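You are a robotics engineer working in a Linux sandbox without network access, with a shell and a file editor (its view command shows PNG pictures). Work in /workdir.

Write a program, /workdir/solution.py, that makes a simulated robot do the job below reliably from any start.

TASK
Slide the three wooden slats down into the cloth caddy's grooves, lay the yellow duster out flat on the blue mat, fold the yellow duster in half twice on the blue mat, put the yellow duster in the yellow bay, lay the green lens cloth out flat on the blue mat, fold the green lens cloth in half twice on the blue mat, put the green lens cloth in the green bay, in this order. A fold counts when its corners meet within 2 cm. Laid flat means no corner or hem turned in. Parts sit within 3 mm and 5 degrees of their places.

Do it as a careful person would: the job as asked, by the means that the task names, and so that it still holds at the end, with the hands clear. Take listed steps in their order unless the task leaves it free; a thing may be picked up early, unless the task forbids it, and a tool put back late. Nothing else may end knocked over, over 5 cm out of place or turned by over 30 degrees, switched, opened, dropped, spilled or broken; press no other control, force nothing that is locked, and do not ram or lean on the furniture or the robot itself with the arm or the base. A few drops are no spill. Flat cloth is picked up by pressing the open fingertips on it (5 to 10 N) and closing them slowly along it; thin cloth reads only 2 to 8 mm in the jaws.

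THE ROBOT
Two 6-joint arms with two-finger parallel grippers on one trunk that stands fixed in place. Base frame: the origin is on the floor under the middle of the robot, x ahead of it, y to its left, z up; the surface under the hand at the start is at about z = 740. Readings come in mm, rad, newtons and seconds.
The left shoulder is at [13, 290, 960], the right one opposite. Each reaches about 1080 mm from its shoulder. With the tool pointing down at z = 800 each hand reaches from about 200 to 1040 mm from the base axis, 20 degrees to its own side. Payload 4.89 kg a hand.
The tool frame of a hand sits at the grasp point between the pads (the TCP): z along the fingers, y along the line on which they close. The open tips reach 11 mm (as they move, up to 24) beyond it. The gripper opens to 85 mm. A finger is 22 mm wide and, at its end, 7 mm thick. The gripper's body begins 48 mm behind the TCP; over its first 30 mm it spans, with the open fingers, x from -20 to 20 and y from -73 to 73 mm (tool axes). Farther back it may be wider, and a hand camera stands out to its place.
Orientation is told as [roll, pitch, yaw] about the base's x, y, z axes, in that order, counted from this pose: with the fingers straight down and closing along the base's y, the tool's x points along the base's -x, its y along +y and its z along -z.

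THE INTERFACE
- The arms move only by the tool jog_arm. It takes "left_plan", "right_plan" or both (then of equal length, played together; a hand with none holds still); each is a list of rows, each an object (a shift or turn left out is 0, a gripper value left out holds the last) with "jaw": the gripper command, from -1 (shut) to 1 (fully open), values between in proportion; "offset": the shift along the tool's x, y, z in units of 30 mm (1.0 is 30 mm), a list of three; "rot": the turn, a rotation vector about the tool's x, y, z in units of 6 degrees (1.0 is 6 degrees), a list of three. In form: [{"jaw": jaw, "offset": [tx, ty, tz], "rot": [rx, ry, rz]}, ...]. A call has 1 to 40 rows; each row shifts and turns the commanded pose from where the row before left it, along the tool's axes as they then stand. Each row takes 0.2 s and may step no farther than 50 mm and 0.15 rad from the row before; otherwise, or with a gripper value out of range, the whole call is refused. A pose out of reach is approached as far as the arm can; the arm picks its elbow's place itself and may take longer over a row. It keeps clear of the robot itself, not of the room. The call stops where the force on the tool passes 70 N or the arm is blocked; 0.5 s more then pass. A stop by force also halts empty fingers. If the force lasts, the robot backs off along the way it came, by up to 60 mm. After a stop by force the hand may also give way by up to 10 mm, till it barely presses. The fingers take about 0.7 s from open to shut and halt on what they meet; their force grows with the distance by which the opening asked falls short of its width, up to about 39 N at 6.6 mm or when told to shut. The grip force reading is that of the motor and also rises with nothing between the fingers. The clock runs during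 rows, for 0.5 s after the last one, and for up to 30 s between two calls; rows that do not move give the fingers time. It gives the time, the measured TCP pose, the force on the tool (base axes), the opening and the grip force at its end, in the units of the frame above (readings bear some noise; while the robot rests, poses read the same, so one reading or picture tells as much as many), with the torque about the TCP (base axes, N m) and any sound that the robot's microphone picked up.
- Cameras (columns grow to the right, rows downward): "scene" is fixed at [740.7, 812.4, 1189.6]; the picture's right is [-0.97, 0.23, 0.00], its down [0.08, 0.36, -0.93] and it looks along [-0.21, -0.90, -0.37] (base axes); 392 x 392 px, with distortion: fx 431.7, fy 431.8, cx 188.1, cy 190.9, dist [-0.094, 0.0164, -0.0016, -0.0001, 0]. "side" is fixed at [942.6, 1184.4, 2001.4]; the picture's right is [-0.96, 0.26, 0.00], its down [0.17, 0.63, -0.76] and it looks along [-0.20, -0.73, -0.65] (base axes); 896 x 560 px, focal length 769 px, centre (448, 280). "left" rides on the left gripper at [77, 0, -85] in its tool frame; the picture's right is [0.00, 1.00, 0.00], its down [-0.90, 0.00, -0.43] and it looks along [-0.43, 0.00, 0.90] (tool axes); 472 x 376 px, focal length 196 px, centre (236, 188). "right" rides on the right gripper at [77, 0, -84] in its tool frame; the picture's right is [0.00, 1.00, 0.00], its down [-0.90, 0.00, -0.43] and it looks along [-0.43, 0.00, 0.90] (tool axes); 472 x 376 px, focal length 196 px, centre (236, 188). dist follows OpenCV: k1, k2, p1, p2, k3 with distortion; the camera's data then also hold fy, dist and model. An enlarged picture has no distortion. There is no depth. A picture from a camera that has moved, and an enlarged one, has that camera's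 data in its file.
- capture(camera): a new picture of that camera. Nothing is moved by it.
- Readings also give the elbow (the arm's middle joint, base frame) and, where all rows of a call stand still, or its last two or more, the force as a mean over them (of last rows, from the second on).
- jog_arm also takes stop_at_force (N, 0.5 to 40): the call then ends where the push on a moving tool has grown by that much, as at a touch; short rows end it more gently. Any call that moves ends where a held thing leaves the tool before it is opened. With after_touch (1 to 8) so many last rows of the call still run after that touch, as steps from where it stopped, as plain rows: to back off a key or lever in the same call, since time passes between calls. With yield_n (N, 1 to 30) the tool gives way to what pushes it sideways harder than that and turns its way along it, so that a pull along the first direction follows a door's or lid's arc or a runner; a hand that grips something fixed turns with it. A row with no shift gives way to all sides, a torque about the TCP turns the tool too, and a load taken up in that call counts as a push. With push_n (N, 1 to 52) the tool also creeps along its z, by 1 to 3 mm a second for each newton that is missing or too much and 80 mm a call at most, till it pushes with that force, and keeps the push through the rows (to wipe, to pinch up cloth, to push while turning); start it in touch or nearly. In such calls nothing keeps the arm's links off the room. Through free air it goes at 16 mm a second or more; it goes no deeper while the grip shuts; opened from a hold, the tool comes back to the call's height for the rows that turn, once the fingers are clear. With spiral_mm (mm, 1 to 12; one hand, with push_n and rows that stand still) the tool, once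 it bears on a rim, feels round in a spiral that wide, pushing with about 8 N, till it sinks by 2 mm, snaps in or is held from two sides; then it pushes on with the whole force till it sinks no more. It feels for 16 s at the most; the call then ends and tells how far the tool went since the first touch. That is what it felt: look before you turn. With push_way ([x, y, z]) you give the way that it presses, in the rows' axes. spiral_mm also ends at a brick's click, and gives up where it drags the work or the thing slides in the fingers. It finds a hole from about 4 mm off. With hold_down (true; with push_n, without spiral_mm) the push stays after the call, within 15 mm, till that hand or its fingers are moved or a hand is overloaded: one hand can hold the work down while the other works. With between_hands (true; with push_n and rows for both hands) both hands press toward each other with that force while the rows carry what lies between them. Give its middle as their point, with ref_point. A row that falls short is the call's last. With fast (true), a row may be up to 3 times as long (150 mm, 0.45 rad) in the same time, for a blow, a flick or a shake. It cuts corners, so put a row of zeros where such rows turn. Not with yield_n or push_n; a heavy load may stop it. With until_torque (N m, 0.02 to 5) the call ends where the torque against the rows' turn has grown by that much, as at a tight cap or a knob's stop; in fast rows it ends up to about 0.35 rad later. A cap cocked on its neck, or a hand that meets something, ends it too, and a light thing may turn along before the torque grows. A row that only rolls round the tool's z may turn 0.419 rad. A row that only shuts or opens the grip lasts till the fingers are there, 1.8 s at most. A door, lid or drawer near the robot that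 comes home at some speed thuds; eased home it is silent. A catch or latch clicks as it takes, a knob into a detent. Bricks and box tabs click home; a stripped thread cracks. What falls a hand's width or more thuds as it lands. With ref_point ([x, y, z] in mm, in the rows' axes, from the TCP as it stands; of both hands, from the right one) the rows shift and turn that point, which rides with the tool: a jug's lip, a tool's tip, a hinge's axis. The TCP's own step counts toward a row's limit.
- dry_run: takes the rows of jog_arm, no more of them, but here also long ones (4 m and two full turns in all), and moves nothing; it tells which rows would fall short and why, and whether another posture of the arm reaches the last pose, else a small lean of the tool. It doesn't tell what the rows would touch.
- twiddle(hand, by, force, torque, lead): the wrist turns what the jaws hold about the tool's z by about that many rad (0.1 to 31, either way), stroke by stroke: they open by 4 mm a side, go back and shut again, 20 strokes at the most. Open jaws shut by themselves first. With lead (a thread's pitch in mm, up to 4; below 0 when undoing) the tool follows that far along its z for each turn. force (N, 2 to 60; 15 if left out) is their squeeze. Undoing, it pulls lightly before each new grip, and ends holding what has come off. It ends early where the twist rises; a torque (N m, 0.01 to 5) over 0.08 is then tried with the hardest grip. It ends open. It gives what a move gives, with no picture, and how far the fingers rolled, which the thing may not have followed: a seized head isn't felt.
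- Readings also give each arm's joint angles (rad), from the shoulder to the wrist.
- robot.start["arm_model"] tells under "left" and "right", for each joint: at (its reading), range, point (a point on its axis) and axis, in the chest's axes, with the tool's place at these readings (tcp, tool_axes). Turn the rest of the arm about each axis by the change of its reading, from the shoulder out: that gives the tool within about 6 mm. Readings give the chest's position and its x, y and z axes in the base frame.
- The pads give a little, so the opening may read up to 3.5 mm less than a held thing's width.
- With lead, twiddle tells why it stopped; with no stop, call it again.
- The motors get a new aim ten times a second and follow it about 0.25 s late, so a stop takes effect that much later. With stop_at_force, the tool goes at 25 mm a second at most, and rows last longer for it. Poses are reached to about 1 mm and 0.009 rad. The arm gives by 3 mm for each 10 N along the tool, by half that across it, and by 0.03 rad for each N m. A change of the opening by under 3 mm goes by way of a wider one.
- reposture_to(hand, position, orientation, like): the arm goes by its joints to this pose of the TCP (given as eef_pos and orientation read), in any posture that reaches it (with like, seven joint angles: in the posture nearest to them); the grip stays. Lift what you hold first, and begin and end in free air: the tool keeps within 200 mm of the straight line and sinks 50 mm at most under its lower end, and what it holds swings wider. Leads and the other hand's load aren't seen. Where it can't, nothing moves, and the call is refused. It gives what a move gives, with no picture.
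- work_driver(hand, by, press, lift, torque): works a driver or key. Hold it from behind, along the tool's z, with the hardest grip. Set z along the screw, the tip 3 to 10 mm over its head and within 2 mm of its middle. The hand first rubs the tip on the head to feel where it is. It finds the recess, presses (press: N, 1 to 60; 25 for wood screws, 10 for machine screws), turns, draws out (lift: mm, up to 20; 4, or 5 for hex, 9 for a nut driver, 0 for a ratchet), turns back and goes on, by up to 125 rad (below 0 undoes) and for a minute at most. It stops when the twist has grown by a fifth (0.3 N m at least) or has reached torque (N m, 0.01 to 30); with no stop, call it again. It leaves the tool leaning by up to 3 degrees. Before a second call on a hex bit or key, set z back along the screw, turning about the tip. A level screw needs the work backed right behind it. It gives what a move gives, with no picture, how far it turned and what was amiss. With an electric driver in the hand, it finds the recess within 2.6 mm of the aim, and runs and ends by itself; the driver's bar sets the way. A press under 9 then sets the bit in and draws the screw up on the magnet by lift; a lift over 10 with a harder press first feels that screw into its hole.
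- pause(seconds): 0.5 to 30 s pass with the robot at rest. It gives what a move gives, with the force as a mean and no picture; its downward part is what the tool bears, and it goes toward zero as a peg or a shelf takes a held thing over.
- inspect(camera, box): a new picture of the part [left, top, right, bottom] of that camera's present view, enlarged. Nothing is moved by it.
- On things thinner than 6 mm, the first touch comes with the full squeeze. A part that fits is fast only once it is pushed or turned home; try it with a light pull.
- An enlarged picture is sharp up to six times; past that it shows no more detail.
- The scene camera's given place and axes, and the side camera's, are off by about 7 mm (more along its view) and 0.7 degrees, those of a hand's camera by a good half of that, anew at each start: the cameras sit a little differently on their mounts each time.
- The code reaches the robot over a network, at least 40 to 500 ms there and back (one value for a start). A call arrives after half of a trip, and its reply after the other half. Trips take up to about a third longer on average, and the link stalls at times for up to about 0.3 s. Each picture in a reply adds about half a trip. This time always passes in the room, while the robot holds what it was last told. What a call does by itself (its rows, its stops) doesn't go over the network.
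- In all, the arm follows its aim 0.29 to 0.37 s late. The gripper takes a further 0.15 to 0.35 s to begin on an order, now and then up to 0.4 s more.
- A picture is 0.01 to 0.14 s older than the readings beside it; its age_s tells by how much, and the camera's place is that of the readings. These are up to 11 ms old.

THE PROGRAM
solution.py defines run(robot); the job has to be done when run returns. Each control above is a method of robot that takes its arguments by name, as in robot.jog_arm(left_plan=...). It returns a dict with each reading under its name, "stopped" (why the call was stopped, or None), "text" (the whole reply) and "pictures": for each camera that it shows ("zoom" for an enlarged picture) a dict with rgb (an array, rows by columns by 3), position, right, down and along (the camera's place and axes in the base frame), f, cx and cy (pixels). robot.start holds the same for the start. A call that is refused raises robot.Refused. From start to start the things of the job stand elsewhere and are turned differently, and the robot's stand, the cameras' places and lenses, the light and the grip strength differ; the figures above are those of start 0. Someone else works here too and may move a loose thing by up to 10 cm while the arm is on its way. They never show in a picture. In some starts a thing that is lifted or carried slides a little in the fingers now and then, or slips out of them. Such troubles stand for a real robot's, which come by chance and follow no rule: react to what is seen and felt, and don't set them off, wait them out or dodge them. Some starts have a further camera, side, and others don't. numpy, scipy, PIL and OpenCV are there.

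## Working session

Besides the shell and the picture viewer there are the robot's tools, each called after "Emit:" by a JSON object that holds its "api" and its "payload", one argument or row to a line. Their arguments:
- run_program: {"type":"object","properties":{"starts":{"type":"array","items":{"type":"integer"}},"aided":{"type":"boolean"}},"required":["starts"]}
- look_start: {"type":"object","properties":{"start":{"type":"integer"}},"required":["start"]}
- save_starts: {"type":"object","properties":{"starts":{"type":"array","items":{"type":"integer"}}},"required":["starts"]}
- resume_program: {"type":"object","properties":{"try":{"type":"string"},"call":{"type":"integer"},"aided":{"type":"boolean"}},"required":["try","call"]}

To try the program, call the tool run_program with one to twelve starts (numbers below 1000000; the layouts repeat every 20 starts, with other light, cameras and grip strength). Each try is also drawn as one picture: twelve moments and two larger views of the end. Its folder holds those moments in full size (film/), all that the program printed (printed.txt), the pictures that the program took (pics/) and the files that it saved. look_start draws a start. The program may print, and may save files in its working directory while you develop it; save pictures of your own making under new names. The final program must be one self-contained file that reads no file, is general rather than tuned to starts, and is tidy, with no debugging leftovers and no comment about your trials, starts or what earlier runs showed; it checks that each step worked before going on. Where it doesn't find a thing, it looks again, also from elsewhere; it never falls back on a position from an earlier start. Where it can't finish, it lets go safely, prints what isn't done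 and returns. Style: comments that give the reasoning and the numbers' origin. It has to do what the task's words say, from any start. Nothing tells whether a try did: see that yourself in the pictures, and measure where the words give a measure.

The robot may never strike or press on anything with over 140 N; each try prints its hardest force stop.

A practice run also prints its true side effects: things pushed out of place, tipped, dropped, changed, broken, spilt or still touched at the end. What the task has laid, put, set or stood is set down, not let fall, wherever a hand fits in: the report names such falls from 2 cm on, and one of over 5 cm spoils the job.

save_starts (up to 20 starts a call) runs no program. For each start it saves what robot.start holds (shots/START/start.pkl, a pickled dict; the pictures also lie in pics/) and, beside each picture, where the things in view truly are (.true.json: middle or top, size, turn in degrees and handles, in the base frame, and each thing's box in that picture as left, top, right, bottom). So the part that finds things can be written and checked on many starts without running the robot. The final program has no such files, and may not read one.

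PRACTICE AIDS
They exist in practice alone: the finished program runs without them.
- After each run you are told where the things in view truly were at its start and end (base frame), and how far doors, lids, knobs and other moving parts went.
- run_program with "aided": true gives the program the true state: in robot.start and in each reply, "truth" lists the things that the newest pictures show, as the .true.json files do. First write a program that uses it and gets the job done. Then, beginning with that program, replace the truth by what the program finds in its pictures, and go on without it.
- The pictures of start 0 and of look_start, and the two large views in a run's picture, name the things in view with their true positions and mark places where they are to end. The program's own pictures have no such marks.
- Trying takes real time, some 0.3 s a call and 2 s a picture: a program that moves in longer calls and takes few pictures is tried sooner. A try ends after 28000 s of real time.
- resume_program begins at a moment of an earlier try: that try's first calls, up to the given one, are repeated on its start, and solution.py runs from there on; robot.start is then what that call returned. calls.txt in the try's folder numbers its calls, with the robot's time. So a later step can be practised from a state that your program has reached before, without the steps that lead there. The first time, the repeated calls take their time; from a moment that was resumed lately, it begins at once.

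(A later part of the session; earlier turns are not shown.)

```bash
cd /workdir; cat src/g_slat_work.py src/z_trace.py
```

```text
# ---------------------------------------------------------------- standing a fallen slat up

SLAT_HOLD = 4.0                     # the TCP grips this far under a slat's top: 27 mm of pad on it
SLAT_JAW = 34.0                     # 11 mm to spare a side, and narrow enough between neighbours
CARRY_Z = 855.0                     # a carried slat just clears the seated ones, so a slip is a short fall
UPRIGHT = np.diag([1.0, -1.0, -1.0])    # a slat's axes in a tool that holds it from straight above


def hand_points(gap):
    """Points all over the fingers and the front of the gripper's body, in the tool's axes."""
    heights = np.arange(0.0, 70.0, 5.0)
    halves, thicks = (np.interp(heights, FINGER_SHAPE[:, 0], FINGER_SHAPE[:, k]) for k in (1, 2))
    fingers = [(x * half, side * (gap / 2 + y * thick), tip_length(gap) - height)
               for height, half, thick in zip(heights, halves, thicks)
               for x in np.linspace(-1, 1, 5) for y in (0, 0.5, 1) for side in (1, -1)]
    return np.array(fingers + [(x, y, -48) for x in (-20, 0, 20) for y in np.linspace(-73, 73, 19)])


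def gap_to_solids(points, caddy, slats):
    """How far the nearest of these points is from the caddy's walls and from these slats."""
    walls = np.maximum(np.abs(caddy.distance(points) + 3) - 3, points[:, 2] - RIM_Z)
    return float(min([walls.min()] + [slat.distance(points).min() for slat in slats]))


class SlatRescue:
    """Takes up a slat however it lies and stands it on a free part of the mat."""

    def __init__(self, site):
        self.site, self.arms = site, site.arms

    def free_place(self):
        """The middle of a free strip of mat along x that both hands reach."""
        grid = WHOLE_TABLE
        room = ndimage.minimum_filter1d(self.site.free_map(), int(SLAT_LONG / grid.cell), axis=0)
        score = np.minimum(room, 55) - 0.06 * np.linalg.norm(grid.points(0)[..., :2] - (560, 0), axis=-1)
        return grid.xy(np.unravel_index(np.argmax(score), grid.shape))

    def holds(self, hand, width=SLAT_THICK):
        """The pads give, so the opening reads up to 3.5 mm less than the width."""
        return -4.5 < self.arms.opening(hand) - width < 2.5

    def set_down(self, hand, held):
        arms, place = self.arms, self.free_place()
        poses = [held.tool_for(Slat.standing(place, angle)) for angle in (math.pi, 0.0)]
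        pose = next((p for p in poses if arms.can(hand, p, p.raised(80))), poses[0])
        arms.travel({hand: pose.raised(12)}, over=CARRY_Z)
        arms.move({hand: pose.raised(-8)}, speed=20, stop_at_force=4)
        arms.jaws({hand: SLAT_JAW})
        arms.move({hand: arms.aim[hand].raised(70)}, speed=120)

    def examine(self, near, angle, known):
        """Looks from above and from both sides, which tells a slat's height and how it is rolled."""
        views = [self.arms.look_at(at(near, TABLE_Z + 20), 270, aslant=slant * left_of(way(angle)))
                 for slant in (0.0, 0.55, -0.55)]
        return fit_fallen_slat(views, near, angle, known, self.site.mat)

    def grips(self, slat, known):
        """Grips for which the fingers have room: across its thickness if an edge is up, or across its
        width, toward one end, if a face is up. Each is the hand, its pose, that width and the jaws' gap."""
        caddy = self.site.caddy
        for across, into, offsets, bites in ((1, 2, (0, 30, -30, 55, -55), (27, 17)),
                                             (2, 1, (55, -55, 70, -70, 40, -40, 25, -25), (14, 10, 7))):
            z = -np.sign(slat.axes[2, into]) * slat.axes[:, into]
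            width = SLAT_SIZE[across]
            for spare, bite, offset, flip in itertools.product((22, 12), bites, offsets, (1, -1)):
                x = flip * slat.axes[:, 0]
                tips = slat.centre + offset * slat.axes[:, 0] + (bite - SLAT_SIZE[into] / 2) * z
                pose = Pose(tips - tip_length(width) * z, np.c_[x, np.cross(z, x), z])
                points = pose.p + np.r_[hand_points(width), hand_points(width + spare)] @ pose.axes.T
                floor = np.where(caddy.distance(points) < 0, FLOOR_Z, TABLE_Z)
                if z[2] < -0.6 and np.all(points[:, 2] > floor) and gap_to_solids(points, caddy, known) > 2:
                    for hand in sorted(HANDS, key=lambda h: norm((pose.p - ARM_FOOT[h])[:2])):
                        if self.arms.can(hand, pose, pose.backed(60), pose.at_height(SAFE_Z)):
                            yield hand, pose, width, width + spare

    def drag_clear(self, slat, known):
        """Where no finger fits beside it, a fingertip on top of it draws it into the open."""
        arms, site = self.arms, self.site
        along = np.linspace(-0.5, 0.5, 30)[:, None] * SLAT_LONG * slat.axes[:, 0]
        rim = np.concatenate([slat.centre + along + side * SLAT_HIGH / 2 * slat.axes[:, 2] for side in (-1, 0, 1)])
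        shifts = [at(way(slat.angle + k * math.pi / 4) * 30, 0) for k in range(8)]
        shift = max(shifts, key=lambda s: sum(min(gap_to_solids(part + s, site.caddy, known), 25, site.mat.room(part + s).min())
                                              for part in np.split(rim, 9)))
        for hand, yaw in itertools.product(HANDS[::-1], (slat.angle, slat.angle + math.pi)):
            pose = on_tips(slat.centre, tool_axes(yaw))
            if arms.can(hand, pose, pose.moved(shift)):
                arms.travel({hand: pose.raised(45)}, gaps={hand: 0.0})
                arms.move({hand: pose}, speed=25, stop_at_force=4)
                arms.move({hand: arms.aim[hand].moved(shift)}, speed=25, push_n=5)
                arms.move({hand: arms.aim[hand].raised(70)}, speed=120)
                return

    def hand_over(self, giver, centre):
        """The hands meet at right angles over free mat, each leaning 45 degrees to its own side, and
        the second takes the slat across its thickness. `centre` is the slat's, in the giver's axes.
        Returns the slat in the second hand's axes, or None."""
        arms, taker = self.arms, other(giver)
        meeting = at(self.free_place(), CARRY_Z)
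        options = []
        for yaws in itertools.product((0.0, math.pi), repeat=2):
            give, take = (tool_axes(yaw, (0.0, SIDE[h] * math.pi / 4)) for h, yaw in zip((giver, taker), yaws))
            aside = np.sign(centre[0]) * (85 - abs(centre[0])) * give[:, 0]     # 45 mm between the bodies
            give = Pose(meeting - give @ centre, give)
            take = Pose(meeting + aside, take).backed(SLAT_HIGH / 2 - SLAT_HOLD)
            if arms.can(giver, give, give.backed(60)) and arms.can(taker, take, take.backed(60)):
                options.append((Posture(giver, give).gap_to(Posture(taker, take)), give, take))
        if not options:
            raise Trouble("the hands can't meet to turn a slat")
        room, give, take = max(options, key=lambda option: option[0])
        note("handover", giver, meeting, round(room))  #dev
        arms.travel({giver: give, taker: take.backed(60)}, over=CARRY_Z, gaps={taker: SLAT_JAW}, still=1)
        arms.settle({giver: give, taker: take.backed(60)}, within=1.5)
        if self.holds(giver, SLAT_HIGH) and not arms.move({taker: take}, speed=25, stop_at_force=6):
            arms.jaws({taker: 0.0})
        spy(arms, "scene", meeting, 150, "handover")  #dev
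        if not self.holds(taker):
            arms.jaws({taker: SLAT_JAW})
            arms.move({taker: take.backed(60)}, speed=100)
            return None
        arms.jaws({giver: SLAT_HIGH + 22})
        arms.move({giver: give.backed(60)}, speed=100)
        arms.travel({giver: arms.rest_poses(giver)[0]})
        return Slat(take.axes.T @ (meeting - take.p) - UP * SLAT_HIGH / 2, UPRIGHT)

    def stand_up(self, near, angle, known):
        arms = self.arms
        slat = self.examine(near, angle, known)
        if slat is None:
            return
        grip = next(self.grips(slat, known), None)
        note("grip", grip and (grip[0], grip[1].p, grip[2:]))  #dev
        if grip is None:
            return self.drag_clear(slat, known)
        hand, pose, width, gap = grip
        arms.travel({hand: pose.backed(45)}, gaps={hand: gap}, still=1)
        arms.move({hand: pose}, speed=25, stop_at_force=6)
        centre = pose.axes.T @ (slat.centre - arms.aim[hand].p) * (1, 0, 1)
        if norm(arms.aim[hand].p - pose.p) < 5:
            arms.jaws({hand: 0.0})
        if not self.holds(hand, width):
            arms.jaws({hand: gap})
            arms.move({hand: pose.backed(60)}, speed=100)
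            return
        arms.move({hand: [pose.raised(10), pose.at_height(CARRY_Z + 20)]}, speed=80)
        if width == SLAT_THICK:
            return self.set_down(hand, Slat(centre - UP * SLAT_HIGH / 2, UPRIGHT))
        held = self.hand_over(hand, centre)
        if held is not None:
            return self.set_down(other(hand), held)
        arms.travel({hand: Pose(at(self.free_place(), TABLE_Z + 45), pose.axes)}, over=CARRY_Z, aside=True)
        arms.clear_hands()


# ---------------------------------------------------------------- slats into grooves

RIM_TIP = math.radians(4.5)         # puts a slat's ends 14 mm apart in height


class SlatWork(SlatRescue):
    """Puts the slats into the grooves with the right hand, on whose side the caddy stands."""

    hand = "right"

    def run(self):
        site = self.site
        empty = [1, 0, -1]
        slats = find_slats(site.all_views(), site.mat, site.caddy, 3)
        for _ in range(12):
            while slats and self.put_in(slats.pop(0), empty, slats):
                empty.pop(0)
            view = site.see_caddy(0, 420, yaw=-math.pi / 2)
            # A slat that fell into its groove by itself counts once it is felt to be down.
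            empty = [k for k in (1, 0, -1)
                     if not slat_in_groove(view, site.caddy, k) or k in empty and not self.press_home(k)]
            note("empty", empty)  #dev
            if not empty:
                return
            views = site.survey()
            slats = find_slats(views, site.mat, site.caddy, len(empty))
            # A fallen slat comes first, since it may lie on another one or on the caddy.
            known = self.seated(empty) + slats
            fallen = len(slats) < len(empty) and find_fallen_slat(views, known, site.mat)
            if fallen:
                self.stand_up(*fallen, known)
                slats = []
        raise Trouble(f"{len(empty)} of the grooves stayed empty")

    def seated(self, empty):
        return [seated_slat(self.site.caddy, k) for k in (1, 0, -1) if k not in empty]

    def put_in(self, slat, empty, others):
        """Brings the slat into the first of the empty grooves. Tells whether that went as meant."""
        seen = self.see_standing(slat)
        grip = seen and self.best_grip(seen[0], self.lean_for(empty[0]))
        if grip is None:
            self.stand_up(slat.middle[:2], slat.angle, self.seated(empty) + others)
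            return False
        held = self.pick(*seen, grip)
        return held is not None and self.insert(held, empty[0])

    def lean_for(self, k):
        """A groove close to the robot is reached only with the wrist leaning along the slat."""
        for lean in (0.0, 0.15, 0.3, 0.4):
            held = Slat.standing((0, 0), 0.0).seen_from(self.grip_pose(Slat.standing((0, 0), 0.0), 0.0, lean))
            if self.arms.can(self.hand, self.entry_pose(held, k, 0, FLOOR_Z, 0), self.entry_pose(held, k, 0, RIM_Z + 22, RIM_TIP)):
                return lean
        raise Trouble("a groove is out of reach")

    @staticmethod
    def grip_pose(slat, flip, lean):
        """Across the slat's middle; the camera's side, and the lean, are along it or flipped."""
        return Pose(slat.middle - UP * SLAT_HOLD, tool_axes(slat.angle + flip + math.pi, lean * way(slat.angle + flip)))

    def best_grip(self, slat, lean):
        """From whichever side twists the wrist less on the way to the caddy."""
        poses = [self.grip_pose(slat, flip, lean) for flip in (0.0, math.pi)]
        poses = [p for p in poses if self.arms.can(self.hand, p, p.raised(120))]
        return min(poses, key=lambda p: abs(Posture(self.hand, p).roll + 0.6), default=None)

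    def see_standing(self, slat):
        """The slat's exact place, and the level way out from under any cloth on one of its ends.
        None if it doesn't stand there, within this hand's reach."""
        arms, hand = self.arms, self.hand
        grip = self.best_grip(slat, 0.0)
        if grip is None:
            return None
        overview = grip.moved(-45 * grip.axes[:, 0]).at_height(960)
        arms.travel({hand: overview if arms.can(hand, overview) else grip.at_height(900)}, gaps={hand: SLAT_JAW}, still=1)
        view = arms.look(hand, MIDDLE_BOX)
        slat = fit_slat(view, slat, (12, 5, 3))
        if slat is None:
            return None
        ends = slat.middle + np.outer((1, -1), np.linspace(50, 86, 10))[..., None] * slat.axes[:, 0]
        hidden = np.isin(view.classes_at(ends), (YELLOW, GREEN)).mean(axis=1) > 0.35
        return slat, (int(hidden[1]) - int(hidden[0])) * slat.axes[:, 0]

    def way_out(self, slat, grip, out):
        """Lifted straight up, a slat takes cloth along that lies on it. So its free end rises
        first, and it is drawn out lengthwise."""
        if norm(out):
            foot = slat.centre - out * SLAT_LONG / 2 - UP * SLAT_HIGH / 2
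            swing = turn(0.4 * np.cross(out, UP))
            tipped = Pose(foot + swing @ (grip.p - foot), swing @ grip.axes).raised(3)
            path = [grip.raised(3), tipped, tipped.moved(80 * out), tipped.moved(80 * out).raised(45)]
            if self.arms.can(self.hand, *path):
                return path
        return [grip.raised(8), grip.at_height(CARRY_Z)]

    def pick(self, slat, out, grip):
        """Lifts the slat. Returns it in the tool's axes, or None if it wasn't got."""
        arms, hand = self.arms, self.hand
        # A last look with the tips just over it, in case it was moved meanwhile.
        arms.travel({hand: grip.raised(40)}, over=850, still=1)
        along = at(way(heading(grip.axes[:, 0])), 0)
        if np.any(arms.look(hand).classes_at((slat.middle + np.outer([25, 35, 45], along))[None]) == MAT):
            return None
        if not arms.move({hand: grip}, speed=25, stop_at_force=8):
            arms.settle({hand: grip}, within=1.5)
            arms.jaws({hand: 0.0})
        if not self.holds(hand):
            arms.jaws({hand: SLAT_JAW})
            arms.move({hand: grip.raised(80)}, speed=100)
            return None
        # The pads have squared it up; its x is counted toward the camera.
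        held = Slat.standing(slat.middle, heading(along)).seen_from(Pose(arms.measured(hand).p, grip.axes))
        held = Slat(held.middle * (1, 0, 1), held.axes)
        # How it looks now, while it still stands, is the yardstick for any sliding later.
        seen = self.see_in_hand(held)
        self.bias = np.zeros(3) if seen is None else np.clip(seen.middle - held.middle, -4, 4)
        note("picked", round(grip.axes[2, 0], 2), out, seen and self.bias)  #dev
        arms.move({hand: self.way_out(slat, grip, out)}, speed=120)
        return held

    def see_in_hand(self, held):
        tool = self.arms.measured(self.hand)
        view = self.arms.look(self.hand, (140, 0, 332, 190))
        for slid in (0, 12, -12):
            guess = Slat(tool.p + tool.axes @ (held.middle + slid * held.axes[:, 0]), tool.axes @ held.axes)
            seen = fit_slat(view, guess, (5, 2, 1.5), True)
            if seen is not None:
                return seen.seen_from(tool)
        return None

    def as_now_held(self, held):
        """The slat as it sits in the fingers after any sliding along its length."""
        seen = self.see_in_hand(held)
        slid = 0.0 if seen is None else (seen.middle - self.bias - held.middle) @ held.axes[:, 0]
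        note("held", seen and (seen.middle - self.bias - held.middle, np.degrees(rotvec_between(held.axes, seen.axes))))  #dev
        return Slat(held.middle + slid * (abs(slid) > 1.5) * held.axes[:, 0], held.axes)

    def entry_pose(self, held, k, out, height, tip):
        """The tool's pose with the slat over groove k, tipped down by `tip` at the camera's end,
        that end's lower corner `out` from the wall's inner face and at `height`."""
        caddy = self.site.caddy
        toward = caddy.across * np.sign(caddy.across[1])
        axes = turn([0, 0, heading(toward)]) @ turn([0, tip, 0])
        corner = at(caddy.groove(k) + toward * (CADDY_WIDE / 2 - CADDY_FLOOR - out), height)
        return held.tool_for(Slat(corner - axes @ np.array([SLAT_LONG / 2, 0, -SLAT_HIGH]), axes))

    def insert(self, held, k):
        """The slat is only 1 mm shorter than the caddy is wide inside, but the ribs are 6 mm deep.
        So one end goes between its ribs first, 3 mm short of the wall, slides up to the wall, and
        the other end then comes down in its place."""
        arms, hand, site, tip = self.arms, self.hand, self.site, RIM_TIP
        for _ in range(2):
            arms.travel({hand: self.entry_pose(held, k, 3, RIM_Z + 22, tip)}, over=CARRY_Z, still=1)
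            # The caddy may have been pushed. A leaning hand sees too little of it from here.
            if self.holds(hand) and not site.check_caddy(arms.look(hand)):
                site.see_caddy(k * BAY_PITCH / 2, 240, yaw=-math.pi / 2)
                arms.travel({hand: self.entry_pose(held, k, 3, RIM_Z + 22, tip)}, over=CARRY_Z, still=1)
            if not self.holds(hand):
                return False
            held = self.as_now_held(held)
            over = self.entry_pose(held, k, 3, RIM_Z + 3, tip)
            arms.move({hand: over}, speed=40)
            arms.settle({hand: over}, within=0.8)
            stages = ((3, -4, tip), (-1, -4, tip), (-0.7, -5, tip / 2), (-0.3, -6, 0), (0.2, -10, 0))
            path = [self.entry_pose(held, k, out, RIM_Z + height, tipped) for out, height, tipped in stages]
            seat = self.entry_pose(held, k, 0.5, FLOOR_Z, 0)
            if not arms.move({hand: path}, speed=10, stop_at_force=12):
                arms.move({hand: seat.raised(-5)}, speed=25, stop_at_force=12)
            short = arms.measured(hand).p[2] - seat.p[2]
            note("seat", k, round(short, 1))  #dev
            # Stopped by the rim it would be 36 mm short; a few mm mean that it slid in the fingers.
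            if short < 12.0:
                gripped = self.holds(hand)
                arms.jaws({hand: SLAT_JAW})
                arms.move({hand: arms.aim[hand].raised(70)}, speed=150)
                return gripped and (short < 1.5 or self.press_home(k))
            arms.move({hand: arms.aim[hand].at_height(over.p[2] + 8)}, speed=40)
        # It sits askew in the fingers: stood on the mat, it can be gripped afresh.
        self.set_down(hand, held)
        return False

    def press_home(self, k):
        """Presses on the slat with the shut fingertips. Tells whether its top is where it belongs."""
        arms, hand = self.arms, self.hand
        slat = seated_slat(self.site.caddy, k)
        flip = math.pi * (slat.axes[1, 0] < 0)
        top = on_tips(slat.middle, self.grip_pose(slat, flip, self.lean_for(k)).axes)
        arms.travel({hand: top.raised(50)}, over=CARRY_Z, gaps={hand: 0.0})
        arms.move({hand: top.raised(-5)}, speed=20, stop_at_force=12)
        proud = arms.measured(hand).p[2] - top.p[2]
        note("proud", proud)  #dev
        arms.move({hand: top.raised(60)}, speed=100)
        return abs(proud) < 3.0

np.set_printoptions(precision=1, suppress=True, linewidth=200)
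import time as _time, pickle as _pickle, os
_LOG = open('log.txt', 'w', buffering=1)
_T0 = _time.time()
_RIG = [None]
STOW_INSET = [34]
def trace(rig, plans, options):
    _RIG[0] = rig
    r = rig.reading
    s = '   t=%.1f w=%.0f ' % (r['time_s'], _time.time() - _T0)
    for n in sorted(plans):
        h = n[:-5]
        s += '%s n%d p%s e%s F%s o%.1f | ' % (h[0], len(plans[n]), np.array(r[h + '_eef_pos']), rig.measured(h).p - rig.aim[h].p, rig.force(h), r[h + '_opening'])
    extra = [l[:260] for l in r['text'].split('\n') if not (l.startswith(('left_', 'right_', 'time_s', 'chest', 'stops so')) or 'joints allow' in l)]
    print(s, options or '', ' / '.join(extra), file=_LOG)
    e = ' '.join(extra)
    if 'out of reach' in e or 'left the tool' in e or (r['stopped'] and 'as was asked' not in e): note('STOP', e[:150])
def note(*a):
    print('#t=%.0f' % (_RIG[0].reading['time_s'] if _RIG[0] else 0), *a, file=_LOG)
_KEPT = [0, None]
def keep(o, extra=(), colour=None):
    if _KEPT[1] is not o: _KEPT[0] += 1; o.number = _KEPT[0]; note('pic', _KEPT[0], true_cloth(colour))
    _KEPT[1] = o
    G = Grid.around(o.middle, 200, 1.0)
    rgb, _ = o.view.sample(o.view.project(G.points(741.5)))
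    im = np.ascontiguousarray(np.clip(rgb * 1.15, 0, 255).astype(np.uint8)[..., ::-1])
    P = lambda xy: tuple(int(round(v)) for v in G.index(xy)[::-1])
    for p in extra: cv2.circle(im, P(p), 5, (255, 0, 255), 1)
    cv2.putText(im, 't=%.0f (%.0f,%.0f)' % (_RIG[0].reading['time_s'], *o.middle), (3, 395), cv2.FONT_HERSHEY_SIMPLEX, 0.5, (255, 255, 255), 1, cv2.LINE_AA)
    cv2.imwrite('o%02d.png' % o.number, im)
def shot(arms, hand, name, box):
    p = arms.robot.inspect(camera=hand, box=list(box))['pictures']['zoom']['rgb']
    _KEPT[0] += 1
    cv2.imwrite('o%02d_%s.png' % (_KEPT[0], name), np.clip(p[..., ::-1] * 1.3, 0, 255).astype(np.uint8))
def guarded(f):
    def run(robot):
        import traceback
        try: f(Tap(robot))
        except Exception as e:
            note('EXC', traceback.format_exc()); print('EXC', repr(e)[:150])
    return run
_FIX = {}
def spy(arms, cam, point, half, name):
    c = arms.robot.start['pictures'][cam]
    d = np.array(point, float) - c['position']
    z = d @ c['along']; u = c['cx'] + c['f'] * (d @ c['right']) / z; v = c['cy'] + c['f'] * (d @ c['down']) / z
    r = c['f'] * half / z
    H, W = c['rgb'].shape[:2]; r = min(r, 150); u = np.clip(u, r + 1, W - r - 1); v = np.clip(v, r + 1, H - r - 1)
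    try: p = arms.robot.inspect(camera=cam, box=[int(u - r), int(v - r), int(u + r), int(v + r)])['pictures']['zoom']['rgb']
    except Exception as e: return note('spy', repr(e))
    _KEPT[0] += 1
    cv2.imwrite('o%02d_%s.png' % (_KEPT[0], name), np.clip(p[..., ::-1] * 1.3, 0, 255).astype(np.uint8))
_TRUE = {}
_SLATS = []
class Tap:
    def __init__(s, r): s._r = r; s.start = r.start; s.Refused = r.Refused
    def __getattr__(s, n):
        def call(**k):
            r = getattr(s._r, n)(**k)
            for t in r.get('truth') or []:
                _TRUE[t['name']] = t
            sl = [t for t in r.get('truth') or [] if 'slat' in t['name']]
            if sl: _SLATS[:] = sl
            return r
        return call
def true_slats():
    return [(t['centre'], t['yaw'], t['tilt']) for t in _SLATS]
def true_cloth(colour):
    t = _TRUE.get('yellow duster' if colour == YELLOW else 'green lens cloth')
    if not t or 'corners' not in t: return ''
    c = np.array(t['corners']); d = np.sort([norm(a - b) for a, b in itertools.combinations(c, 2)])
    return 'TRUE d%s z%s top %s' % (d.round().astype(int), (c[:, 2] - 740).round().astype(int), t.get('top_z', 0) - 740)
def keepview(view, points, text, name='v'):
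    im = np.ascontiguousarray(np.clip(view.rgb * 1.3, 0, 255).astype(np.uint8)[..., ::-1])
    for p in view.project(points): cv2.circle(im, (int(p[0]), int(p[1])), 0, (255, 0, 255), -1)
    cv2.putText(im, text, (3, im.shape[0] - 8), cv2.FONT_HERSHEY_SIMPLEX, 0.8, (255, 255, 255), 2, cv2.LINE_AA)
    _KEPT[0] += 1
    cv2.imwrite('o%02d_%s.png' % (_KEPT[0], name), im)
def keepslat(views, slat):
    ims = []
    for v in views:
        im = np.ascontiguousarray(np.clip(v.rgb * 1.2, 0, 255).astype(np.uint8)[..., ::-1])
        cv2.polylines(im, [cv2.convexHull(np.rint(v.project(slat.corners())).astype(np.int32))], True, (255, 0, 255), 1)
        ims.append(im)
    _KEPT[0] += 1
    cv2.imwrite('o%02d_fallen.png' % _KEPT[0], np.hstack(ims))
def start_number():
    return int(os.getcwd().split('start')[-1])
```

```bash
cd /workdir; cat src/h_outline.py src/i_hold.py
```

```text
# ---------------------------------------------------------------- a cloth's outline

CLOTH_Z = TABLE_Z + 1.5             # the top of one layer
STEP = 2.0                          # an outline has a point every 2 mm


def shading(view, grid, z, inside):
    """Folds show as shading: the slope of log brightness within a mask, in % per mm."""
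    rgb, _ = view.sample(view.project(grid.points(z)))
    weight = inside.astype(np.float32)
    light = np.log(rgb[..., :2].sum(axis=-1) + 5) * weight
    light = cv2.GaussianBlur(light, (0, 0), 1.6) / (cv2.GaussianBlur(weight, (0, 0), 1.6) + 1e-4)
    return 100 * np.hypot(*np.gradient(light, grid.cell))


class Corner:
    """A square, sharp corner of an outline: its tip, and the ways in which its two edges leave it."""

    def __init__(self, index, tip, edges, doubt):
        self.index, self.tip, self.edges, self.doubt = index, tip, edges, doubt


class Outline:
    """A cloth as seen from above: a map of it with 1 mm cells, and its rim, anticlockwise."""

    def __init__(self, view, grid, mask, unseen):
        self.grid = grid
        self.view = view  #dev
        self.area = float(mask.sum()) * grid.cell ** 2
        self.middle = grid.xy(np.argwhere(mask).mean(axis=0))
        self.whole = not (grown(mask, 3) & unseen).any()
        self.depth = ndimage.distance_transform_edt(mask) * grid.cell
        contour = max(cv2.findContours(mask.astype(np.uint8), cv2.RETR_EXTERNAL, cv2.CHAIN_APPROX_NONE)[0], key=len)
        rim = ndimage.gaussian_filter1d(grid.xy(contour[:, 0, ::-1]), 1.5, axis=0, mode="wrap")
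        if np.sum(rim[:, 0] * np.roll(rim[:, 1], -1) - rim[:, 1] * np.roll(rim[:, 0], -1)) < 0:
            rim = rim[::-1]
        rim = np.r_[rim, rim[:1]]
        length = np.r_[0, np.cumsum(np.linalg.norm(np.diff(rim, axis=0), axis=1))]
        marks = np.arange(0, length[-1], STEP)
        self.rim = np.stack([np.interp(marks, length, rim[:, k]) for k in (0, 1)], axis=1)
        self.shading = shading(view, grid, CLOTH_Z, self.depth > 3.5) * (self.depth > 5)
        self.corners = self.find_corners()

    def point(self, index):
        return self.rim[np.asarray(index) % len(self.rim)]

    def line(self, index, sense, first, last):
        """The straight line through the rim from `first` to `last` mm on: point, way, worst misfit."""
        points = self.point(index + sense * np.arange(int(first / STEP), int(last / STEP) + 1))
        middle = points.mean(axis=0)
        along = np.linalg.svd(points - middle, full_matrices=False)[2][0]
        along = along * np.sign(along @ (points[-1] - points[0]))
        return middle, along, float(np.abs((points - middle) @ left_of(along)).max())

    def bend(self, reach):
        """How far the rim turns to the left at each point, between the chords `reach` mm to either side."""
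        n = int(reach / STEP)
        ahead, behind = np.roll(self.rim, -n, axis=0) - self.rim, self.rim - np.roll(self.rim, n, axis=0)
        return wrap(np.arctan2(ahead[:, 1], ahead[:, 0]) - np.arctan2(behind[:, 1], behind[:, 0]))

    def unevenness(self, xy, radius):
        i, j = np.rint(self.grid.index(xy)).astype(int)
        n = int(radius / self.grid.cell)
        patch = np.s_[max(i - n, 0):i + n + 1, max(j - n, 0):j + n + 1]
        values = self.shading[patch][self.depth[patch] > 5]
        return float(np.percentile(values, 92)) if values.size > 30 else 9.0

    def find_corners(self):
        """A fold that runs out at the hem makes a corner too, but that is blunt, shaded and
        seldom square: each of these adds to the doubt."""
        bend = self.bend(12)
        peaks = (bend > 0.8) & (bend == ndimage.maximum_filter1d(bend, 11, mode="wrap"))
        corners = []
        for i in np.flatnonzero(peaks):
            (p, a, off_a), (q, b, off_b) = (self.line(i, sense, 6, 28) for sense in (1, -1))
            angle = math.degrees(math.acos(np.clip(a @ b, -1, 1)))
            if abs(angle - 90) > 25:
                continue
            tip = p + a * np.linalg.solve(np.c_[a, -b], q - p)[0]
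            parts = ((angle - 90) / 12, max(norm(tip - self.rim[i]) - 1.5, 0) / 2.5, max(off_a, off_b) / 2.0,
                     self.unevenness(tip + 16 * (a + b), 14) / 2.5)
            corners.append(Corner(int(i), tip, {1: a, -1: b}, norm(parts)))
        return corners

    def smooth_run(self, corner, sense, most):
        """How far the rim goes on from a corner without a kink."""
        bend = np.abs(self.bend(10))
        steps = np.arange(int(14 / STEP), int(most / STEP))
        kinks = np.flatnonzero(bend[(corner.index + sense * steps) % len(bend)] > 0.4)
        return STEP * steps[kinks[0]] + 6 if len(kinks) else most


def find_outline(view, colour, near, mat, caddy):
    """The largest patch of that colour round `near` that lies on the mat and outside the caddy."""
    grid = Grid.around(near, 290, 1.0)
    points = grid.points(CLOTH_Z)
    label = view.classes_at(points)
    allowed = (mat.room(points) > -60) & (caddy.distance(points) > 0)
    # Seen aslant, the liners show beyond the caddy's walls.
    allowed &= caddy.distance(view.on_level(view.project(points), FLOOR_Z)) > 0
    parts = grid.blobs(opened(closed((label == colour) & allowed, 3), 3), 3000)
    if not parts:
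        return None
    border = np.ones(grid.shape, bool)
    border[1:-1, 1:-1] = False
    return Outline(view, grid, ndimage.binary_fill_holes(parts[0]), (label == UNSEEN) | border)


class Quad:
    """The four straight hems that best fit an outline, anticlockwise; hem k runs from corner k to k + 1."""

    def __init__(self, outline):
        rim = outline.rim
        corners = cv2.boxPoints(cv2.minAreaRect(rim.astype(np.float32))).astype(float)
        if left_of(corners[1] - corners[0]) @ (corners[2] - corners[1]) < 0:
            corners = corners[::-1]
        slopes, shifts = (m.reshape(-1, 1) for m in np.meshgrid(np.linspace(-0.2, 0.2, 41), np.arange(-8.0, 36.0)))
        for _ in range(2):
            lines = []
            for a, b in zip(corners, np.roll(corners, -1, axis=0)):
                along, length = unit(b - a), norm(b - a)
                s, d = (rim - a) @ along, (rim - a) @ left_of(along)
                near = (s > 0) & (s < length) & (d < 0.3 * length)
                off = d[near] - shifts - slopes * (s[near] - length / 2)
                # Cloth can be missing inside a hem's line but can't lie outside it.
                best = np.argmax(np.sum(np.exp(-(off / 2.5) ** 2) - 0.5 * (off < -5), axis=1))
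                lines.append(((a + b) / 2 + shifts[best] * left_of(along), unit(along + slopes[best] * left_of(along))))
            corners = np.array([p + a * np.linalg.lstsq(np.c_[a, -b], q - p, rcond=None)[0][0]
                                for (p, a), (q, b) in zip(lines[-1:] + lines[:-1], lines)])
        self.corners, self.middle = corners, corners.mean(axis=0)
        steps = np.roll(corners, -1, axis=0) - corners
        self.sides = np.linalg.norm(steps, axis=1)
        self.along = steps / self.sides[:, None]
        self.inward = np.array([left_of(along) for along in self.along])
        self.skew = float(np.degrees(np.arcsin(np.abs(np.sum(self.along * np.roll(self.along, 1, axis=0), axis=1)).max())))
        # How far the rim stays away from each corner and from each hem, and how far it sticks out.
        self.corner_gaps = np.array([np.linalg.norm(rim - c, axis=1).min() for c in corners])
        self.hem_gaps = np.array([max(np.linalg.norm(rim - (c + s * step), axis=1).min() for s in np.linspace(0.06, 0.94, 30))
                                  for c, step in zip(corners, steps)])
        self.excess = float(np.max([(c - rim) @ inward for c, inward in zip(corners, self.inward)]))

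    def ends(self, k):
        """Hem k's two corners, each with the way along the hem from it."""
        return (self.corners[k], self.along[k]), (self.corners[(k + 1) % 4], -self.along[k])

    def hem_middle(self, k):
        return (self.corners[k % 4] + self.corners[(k + 1) % 4]) / 2

    def hem_toward(self, direction):
        return int(np.argmin(self.inward @ direction))


# ---------------------------------------------------------------- holding cloth

PINCH_GAP = 32.0                    # gathers a ridge 16 mm high
HEM_STRIP = 6.0                     # the cloth under the outer fingertip, which is 7 mm thick
PINCH_N, FIRM_N = 7.0, 10.0         # the task names 5 to 10 N; several layers get the most
SMOOTH_N = 4.0                      # enough for a fingertip to take the cloth along
HOVER = 35.0
# Empty jaws read 0.3 mm at most and a pinched layer 1.5 mm or more; in between, a mere wisp is held.
HELD, WELL_HELD = 0.6, 1.25
LEANS = (0.0, 0.17, -0.17, 0.3, -0.3, 0.42, -0.42)


class Nip:
    """A place to pinch. The inner finger stays at `xy` and the outer one comes toward it along
    `closing`, so that the rest of the cloth isn't pulled. `inward` is square to the edge being held.
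    The hand comes down from `swoop` aside; `lean`, if given, is how far it leans away from its partner."""

    def __init__(self, xy, closing, inward=None, gap=PINCH_GAP, force=PINCH_N, lean=None):
        self.xy, self.closing = np.array(xy, float), unit(closing)
        self.inward = self.closing if inward is None else unit(inward)
        self.gap, self.force, self.lean = gap, force, lean
        self.swoop = np.zeros(2)

    def fingertips(self):
        return self.xy + 3.5 * self.closing, self.xy - (self.gap + 3.5) * self.closing


class Hold:
    """One hand or two on an edge of cloth. The edge is square to `angle`, with the left hand at its
    left end and `middle` between the fingertips. Each hand has a twist from closing along `angle`
    and a lean that keeps both fingertips level; `pitch` leans both wrists along `angle`."""

    def __init__(self, middle, angle, span, twist, lean, pitch=0.0):
        self.middle, self.angle, self.span = np.array(middle, float), angle, span
        self.twist, self.lean, self.pitch = twist, lean, pitch

    def but(self, **changes):
        return Hold(**{**vars(self), **changes})

    def at_height(self, height):
        return self.but(middle=at(self.middle, TABLE_Z + height))

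    def toward(self, goal, s):
        def mix(a, b):
            return {h: mix(a[h], b[h]) for h in a} if isinstance(a, dict) else a + s * (b - a)
        return Hold(**{name: mix(value, vars(goal)[name]) for name, value in vars(self).items()})

    def pose(self, hand):
        """With no twist the camera is on the outside; a lean is toward the camera."""
        outward = self.angle + SIDE[hand] * math.pi / 2
        camera = outward + self.twist[hand]
        axes = tool_axes(camera + math.pi, self.lean[hand] * way(camera))
        return on_tips(self.middle + at(way(outward) * self.span / 2, 0),
                       turn(at(left_of(way(self.angle)), 0) * self.pitch) @ axes)

    def poses(self):
        return {hand: self.pose(hand) for hand in self.twist}


def between(holds, parts):
    return [a.toward(b, (k + 1) / parts) for a, b in zip(holds, holds[1:]) for k in range(parts)]


class ClothHands:
    """Pinches, carries and lets go of cloth."""

    def __init__(self, site):
        self.site, self.arms = site, site.arms
        self.hold = self.nips = self.outer = self.open_poses = None

    def clear_of_caddy(self, pose, gap):
        """What of the fingers is lower than the caddy's top has to be outside it or inside a bay."""
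        caddy = self.site.caddy
        local = np.array([(i * wide, j * (gap / 2 + thick), SHUT_TIP - height)
                          for i in (1, -1) for j in (1, -1) for height, wide, thick in FINGER_SHAPE])
        points = pose.p + local @ pose.axes.T
        outside = (caddy.distance(points) > 6) | (points[:, 2] > FLOOR_Z + SLAT_HIGH + 4)
        bay = min((caddy.bay(YELLOW), caddy.bay(GREEN)), key=lambda middle: norm(middle - pose.p[:2]))
        along, across = np.abs((points[:, :2] - bay) @ np.array([caddy.along, caddy.across]).T).T
        inside = (along < BAY / 2 - 3) & ((across < BAY / 2 - 2) | (points[:, 2] > RIM_Z + 3))
        return bool(outside.all() or np.all(outside | inside) and caddy.distance(pose.p) < 0)

    def possible(self, holds, gap=PINCH_GAP):
        rolls = {}
        for hold in holds:
            poses = hold.poses()
            for hand, pose in poses.items():
                roll = Posture(hand, pose).roll
                if (not self.arms.can(hand, pose) or abs(roll - rolls.get(hand, roll)) > math.pi
                        or not self.clear_of_caddy(pose, gap)):
                    return False
                rolls[hand] = roll
            if len(poses) == 2 and Posture("left", poses["left"]).gap_to(Posture("right", poses["right"])) < 12:
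                return False
        return len(rolls) == 2 or self.arms.best_rest(other(hand), [hold.pose(hand) for hold in holds])[1] > 15

    def holds_for(self, nips):
        """The ways to take these nips that the arms allow, the plainest first: each hand's nip, and the hold."""
        two, options = len(nips) == 2, []
        for hands in ([HANDS, HANDS[::-1]] if two else [("left",), ("right",)]):
            by_hand = dict(zip(hands, nips))
            line = by_hand["left"].xy - by_hand["right"].xy if two else left_of(nips[0].inward)
            angle = wrap(heading(line) - math.pi / 2)
            if two and abs(angle) > 2.2:    # the arms would cross
                continue
            middle = at(np.mean([nip.xy for nip in nips], axis=0), TABLE_Z)
            for flips in itertools.product((0.0, math.pi), repeat=len(nips)):
                twist = {h: wrap(heading(by_hand[h].closing) - angle, math.pi) + flip for h, flip in zip(hands, flips)}
                allowed = [LEANS[:5 if two else 7] if nip.lean is None else [nip.lean * math.cos(flip)]
                           for nip, flip in zip(nips, flips)]
                for leans in itertools.product(*allowed):
                    hold = Hold(middle, angle, norm(line) * two, twist, dict(zip(hands, leans)))
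                    cost = 3 * np.square(leans).sum() + 0.05 * sum(flips)
                    cost += 0.2 * abs(angle) if two else norm(middle - ARM_FOOT[hands[0]]) / 1500
                    options.append((cost, by_hand, hold))
        options.sort(key=lambda option: option[0])
        return ((by_hand, hold) for _, by_hand, hold in options
                if self.possible([hold, hold.at_height(80)], 2 * nips[0].gap))

    def go(self, holds, speed, **options):
        """Carries the hold through these. Returns why it stopped, or None."""
        path = between([self.hold] + list(holds), 3)
        self.hold = path[-1]
        return self.arms.move({h: [step.pose(h) for step in path] for h in self.hold.twist}, speed=speed, **options)

    def holding(self, least=HELD):
        return all(self.arms.opening(hand) > least for hand in self.nips)

    def hover(self, nips, hold, path=()):
        self.nips, self.hold = nips, hold
        poses = hold.poses()
        self.outer = {h: -np.sign(poses[h].axes[:2, 1] @ nips[h].closing) for h in nips}
        self.open_poses = {h: poses[h].moved(at(-nips[h].closing * nips[h].gap / 2, 0)) for h in nips}
        self.arms.travel({h: pose.moved(at(nips[h].swoop, HOVER)) for h, pose in self.open_poses.items()}, over=880,
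                         gaps={h: nips[h].gap for h in nips}, aside=True,
                         later=[step.pose(h) for step in path for h in nips])

    def press(self, force):
        arms = self.arms
        arms.move({h: pose.raised(4) for h, pose in self.open_poses.items()}, speed=60)
        arms.play({h: [arms.aim[h]] * 3 for h in self.nips}, push_n=force)

    def work_jaws(self, gaps, force):
        """Takes the jaws through these gaps, pressing down, while the inner fingers stay where they are.
        A ridge that gives way between them is told as a slip, which is no reason to stop."""
        arms = self.arms
        while all(gaps.values()):
            sideways = {h: self.outer[h] * unit(at(arms.aim[h].axes[:, 1], 0)) for h in gaps}
            poses = {h: [arms.aim[h].moved(sideways[h] * (gap - arms.gap[h]) / 2) for gap in gaps[h]] for h in gaps}
            if SLIPPED not in (arms.play(poses, gaps, push_n=force) or ""):
                return
            gaps = {h: rest[arms.row + 1:] for h, rest in gaps.items()}

    def pinch(self):
        """Presses the open fingertips on the cloth, shuts them slowly and lifts a little. Tells whether all hold."""
        force = max(nip.force for nip in self.nips.values())
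        self.press(force)
        # The gripper takes a step of under 3 mm by way of a wider opening, so no step is smaller.
        steps = int(min(nip.gap for nip in self.nips.values()) / 3.2)
        self.work_jaws({h: list(np.linspace(nip.gap, 0, steps + 1)[1:]) + [0.0] * 3 for h, nip in self.nips.items()}, force)
        before = [self.arms.opening(h) for h in self.nips]  #dev
        if self.holding(WELL_HELD):
            self.go([self.hold.but(middle=self.hold.middle + 25 * UP)], speed=80)
        note("pinched", list(self.nips), before, [self.arms.opening(h) for h in self.nips])  #dev
        return self.holding(WELL_HELD)

    def smooth_out(self, spread=0.0):
        """The pinch backward: the outer fingers draw the ridges flat. With `spread` the hands then
        move apart by so much, since a taut hem can't stay turned in."""
        arms = self.arms
        if self.hold.middle[2] > TABLE_Z + 10:
            self.go([self.hold.at_height(6)], speed=80)
        arms.play({h: [arms.aim[h]] * 3 for h in self.nips}, push_n=SMOOTH_N)
        self.work_jaws({h: list(np.linspace(0, nip.gap + 2, 9)[1:]) + [nip.gap + 2] * 2 for h, nip in self.nips.items()}, SMOOTH_N)
        if spread:
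            self.draw_apart(spread)
        self.withdraw()

    def draw_apart(self, distance):
        shift = at(left_of(way(self.hold.angle)) * distance / 2, 0)
        self.arms.move({h: self.arms.aim[h].moved(SIDE[h] * shift) for h in HANDS}, speed=20, still=1, push_n=SMOOTH_N)

    def let_go(self):
        self.arms.jaws(dict.fromkeys(self.nips, PINCH_GAP))
        self.withdraw()

    def withdraw(self):
        arms = self.arms
        arms.move({h: [arms.aim[h].raised(15), arms.aim[h].raised(70)] for h in self.nips}, speed=100)

    def stretch(self, most):
        """Draws the hands apart till the cloth is taut, and eases it by its stretch (about 1 N a mm)."""
        arms = self.arms
        self.go([self.hold.but(span=most)], speed=9, stop_at_force=3)
        left, right = (arms.aim[h].backed(-SHUT_TIP).p for h in HANDS)
        pull = (arms.force("right") - arms.force("left")) @ unit(left - right) / 2
        self.hold = self.hold.but(span=norm(left - right))
        note("stretched", round(self.hold.span), round(pull, 1))  #dev
        self.go([self.hold.but(span=self.hold.span - max(pull, 0.0) - 4)], speed=60)
```

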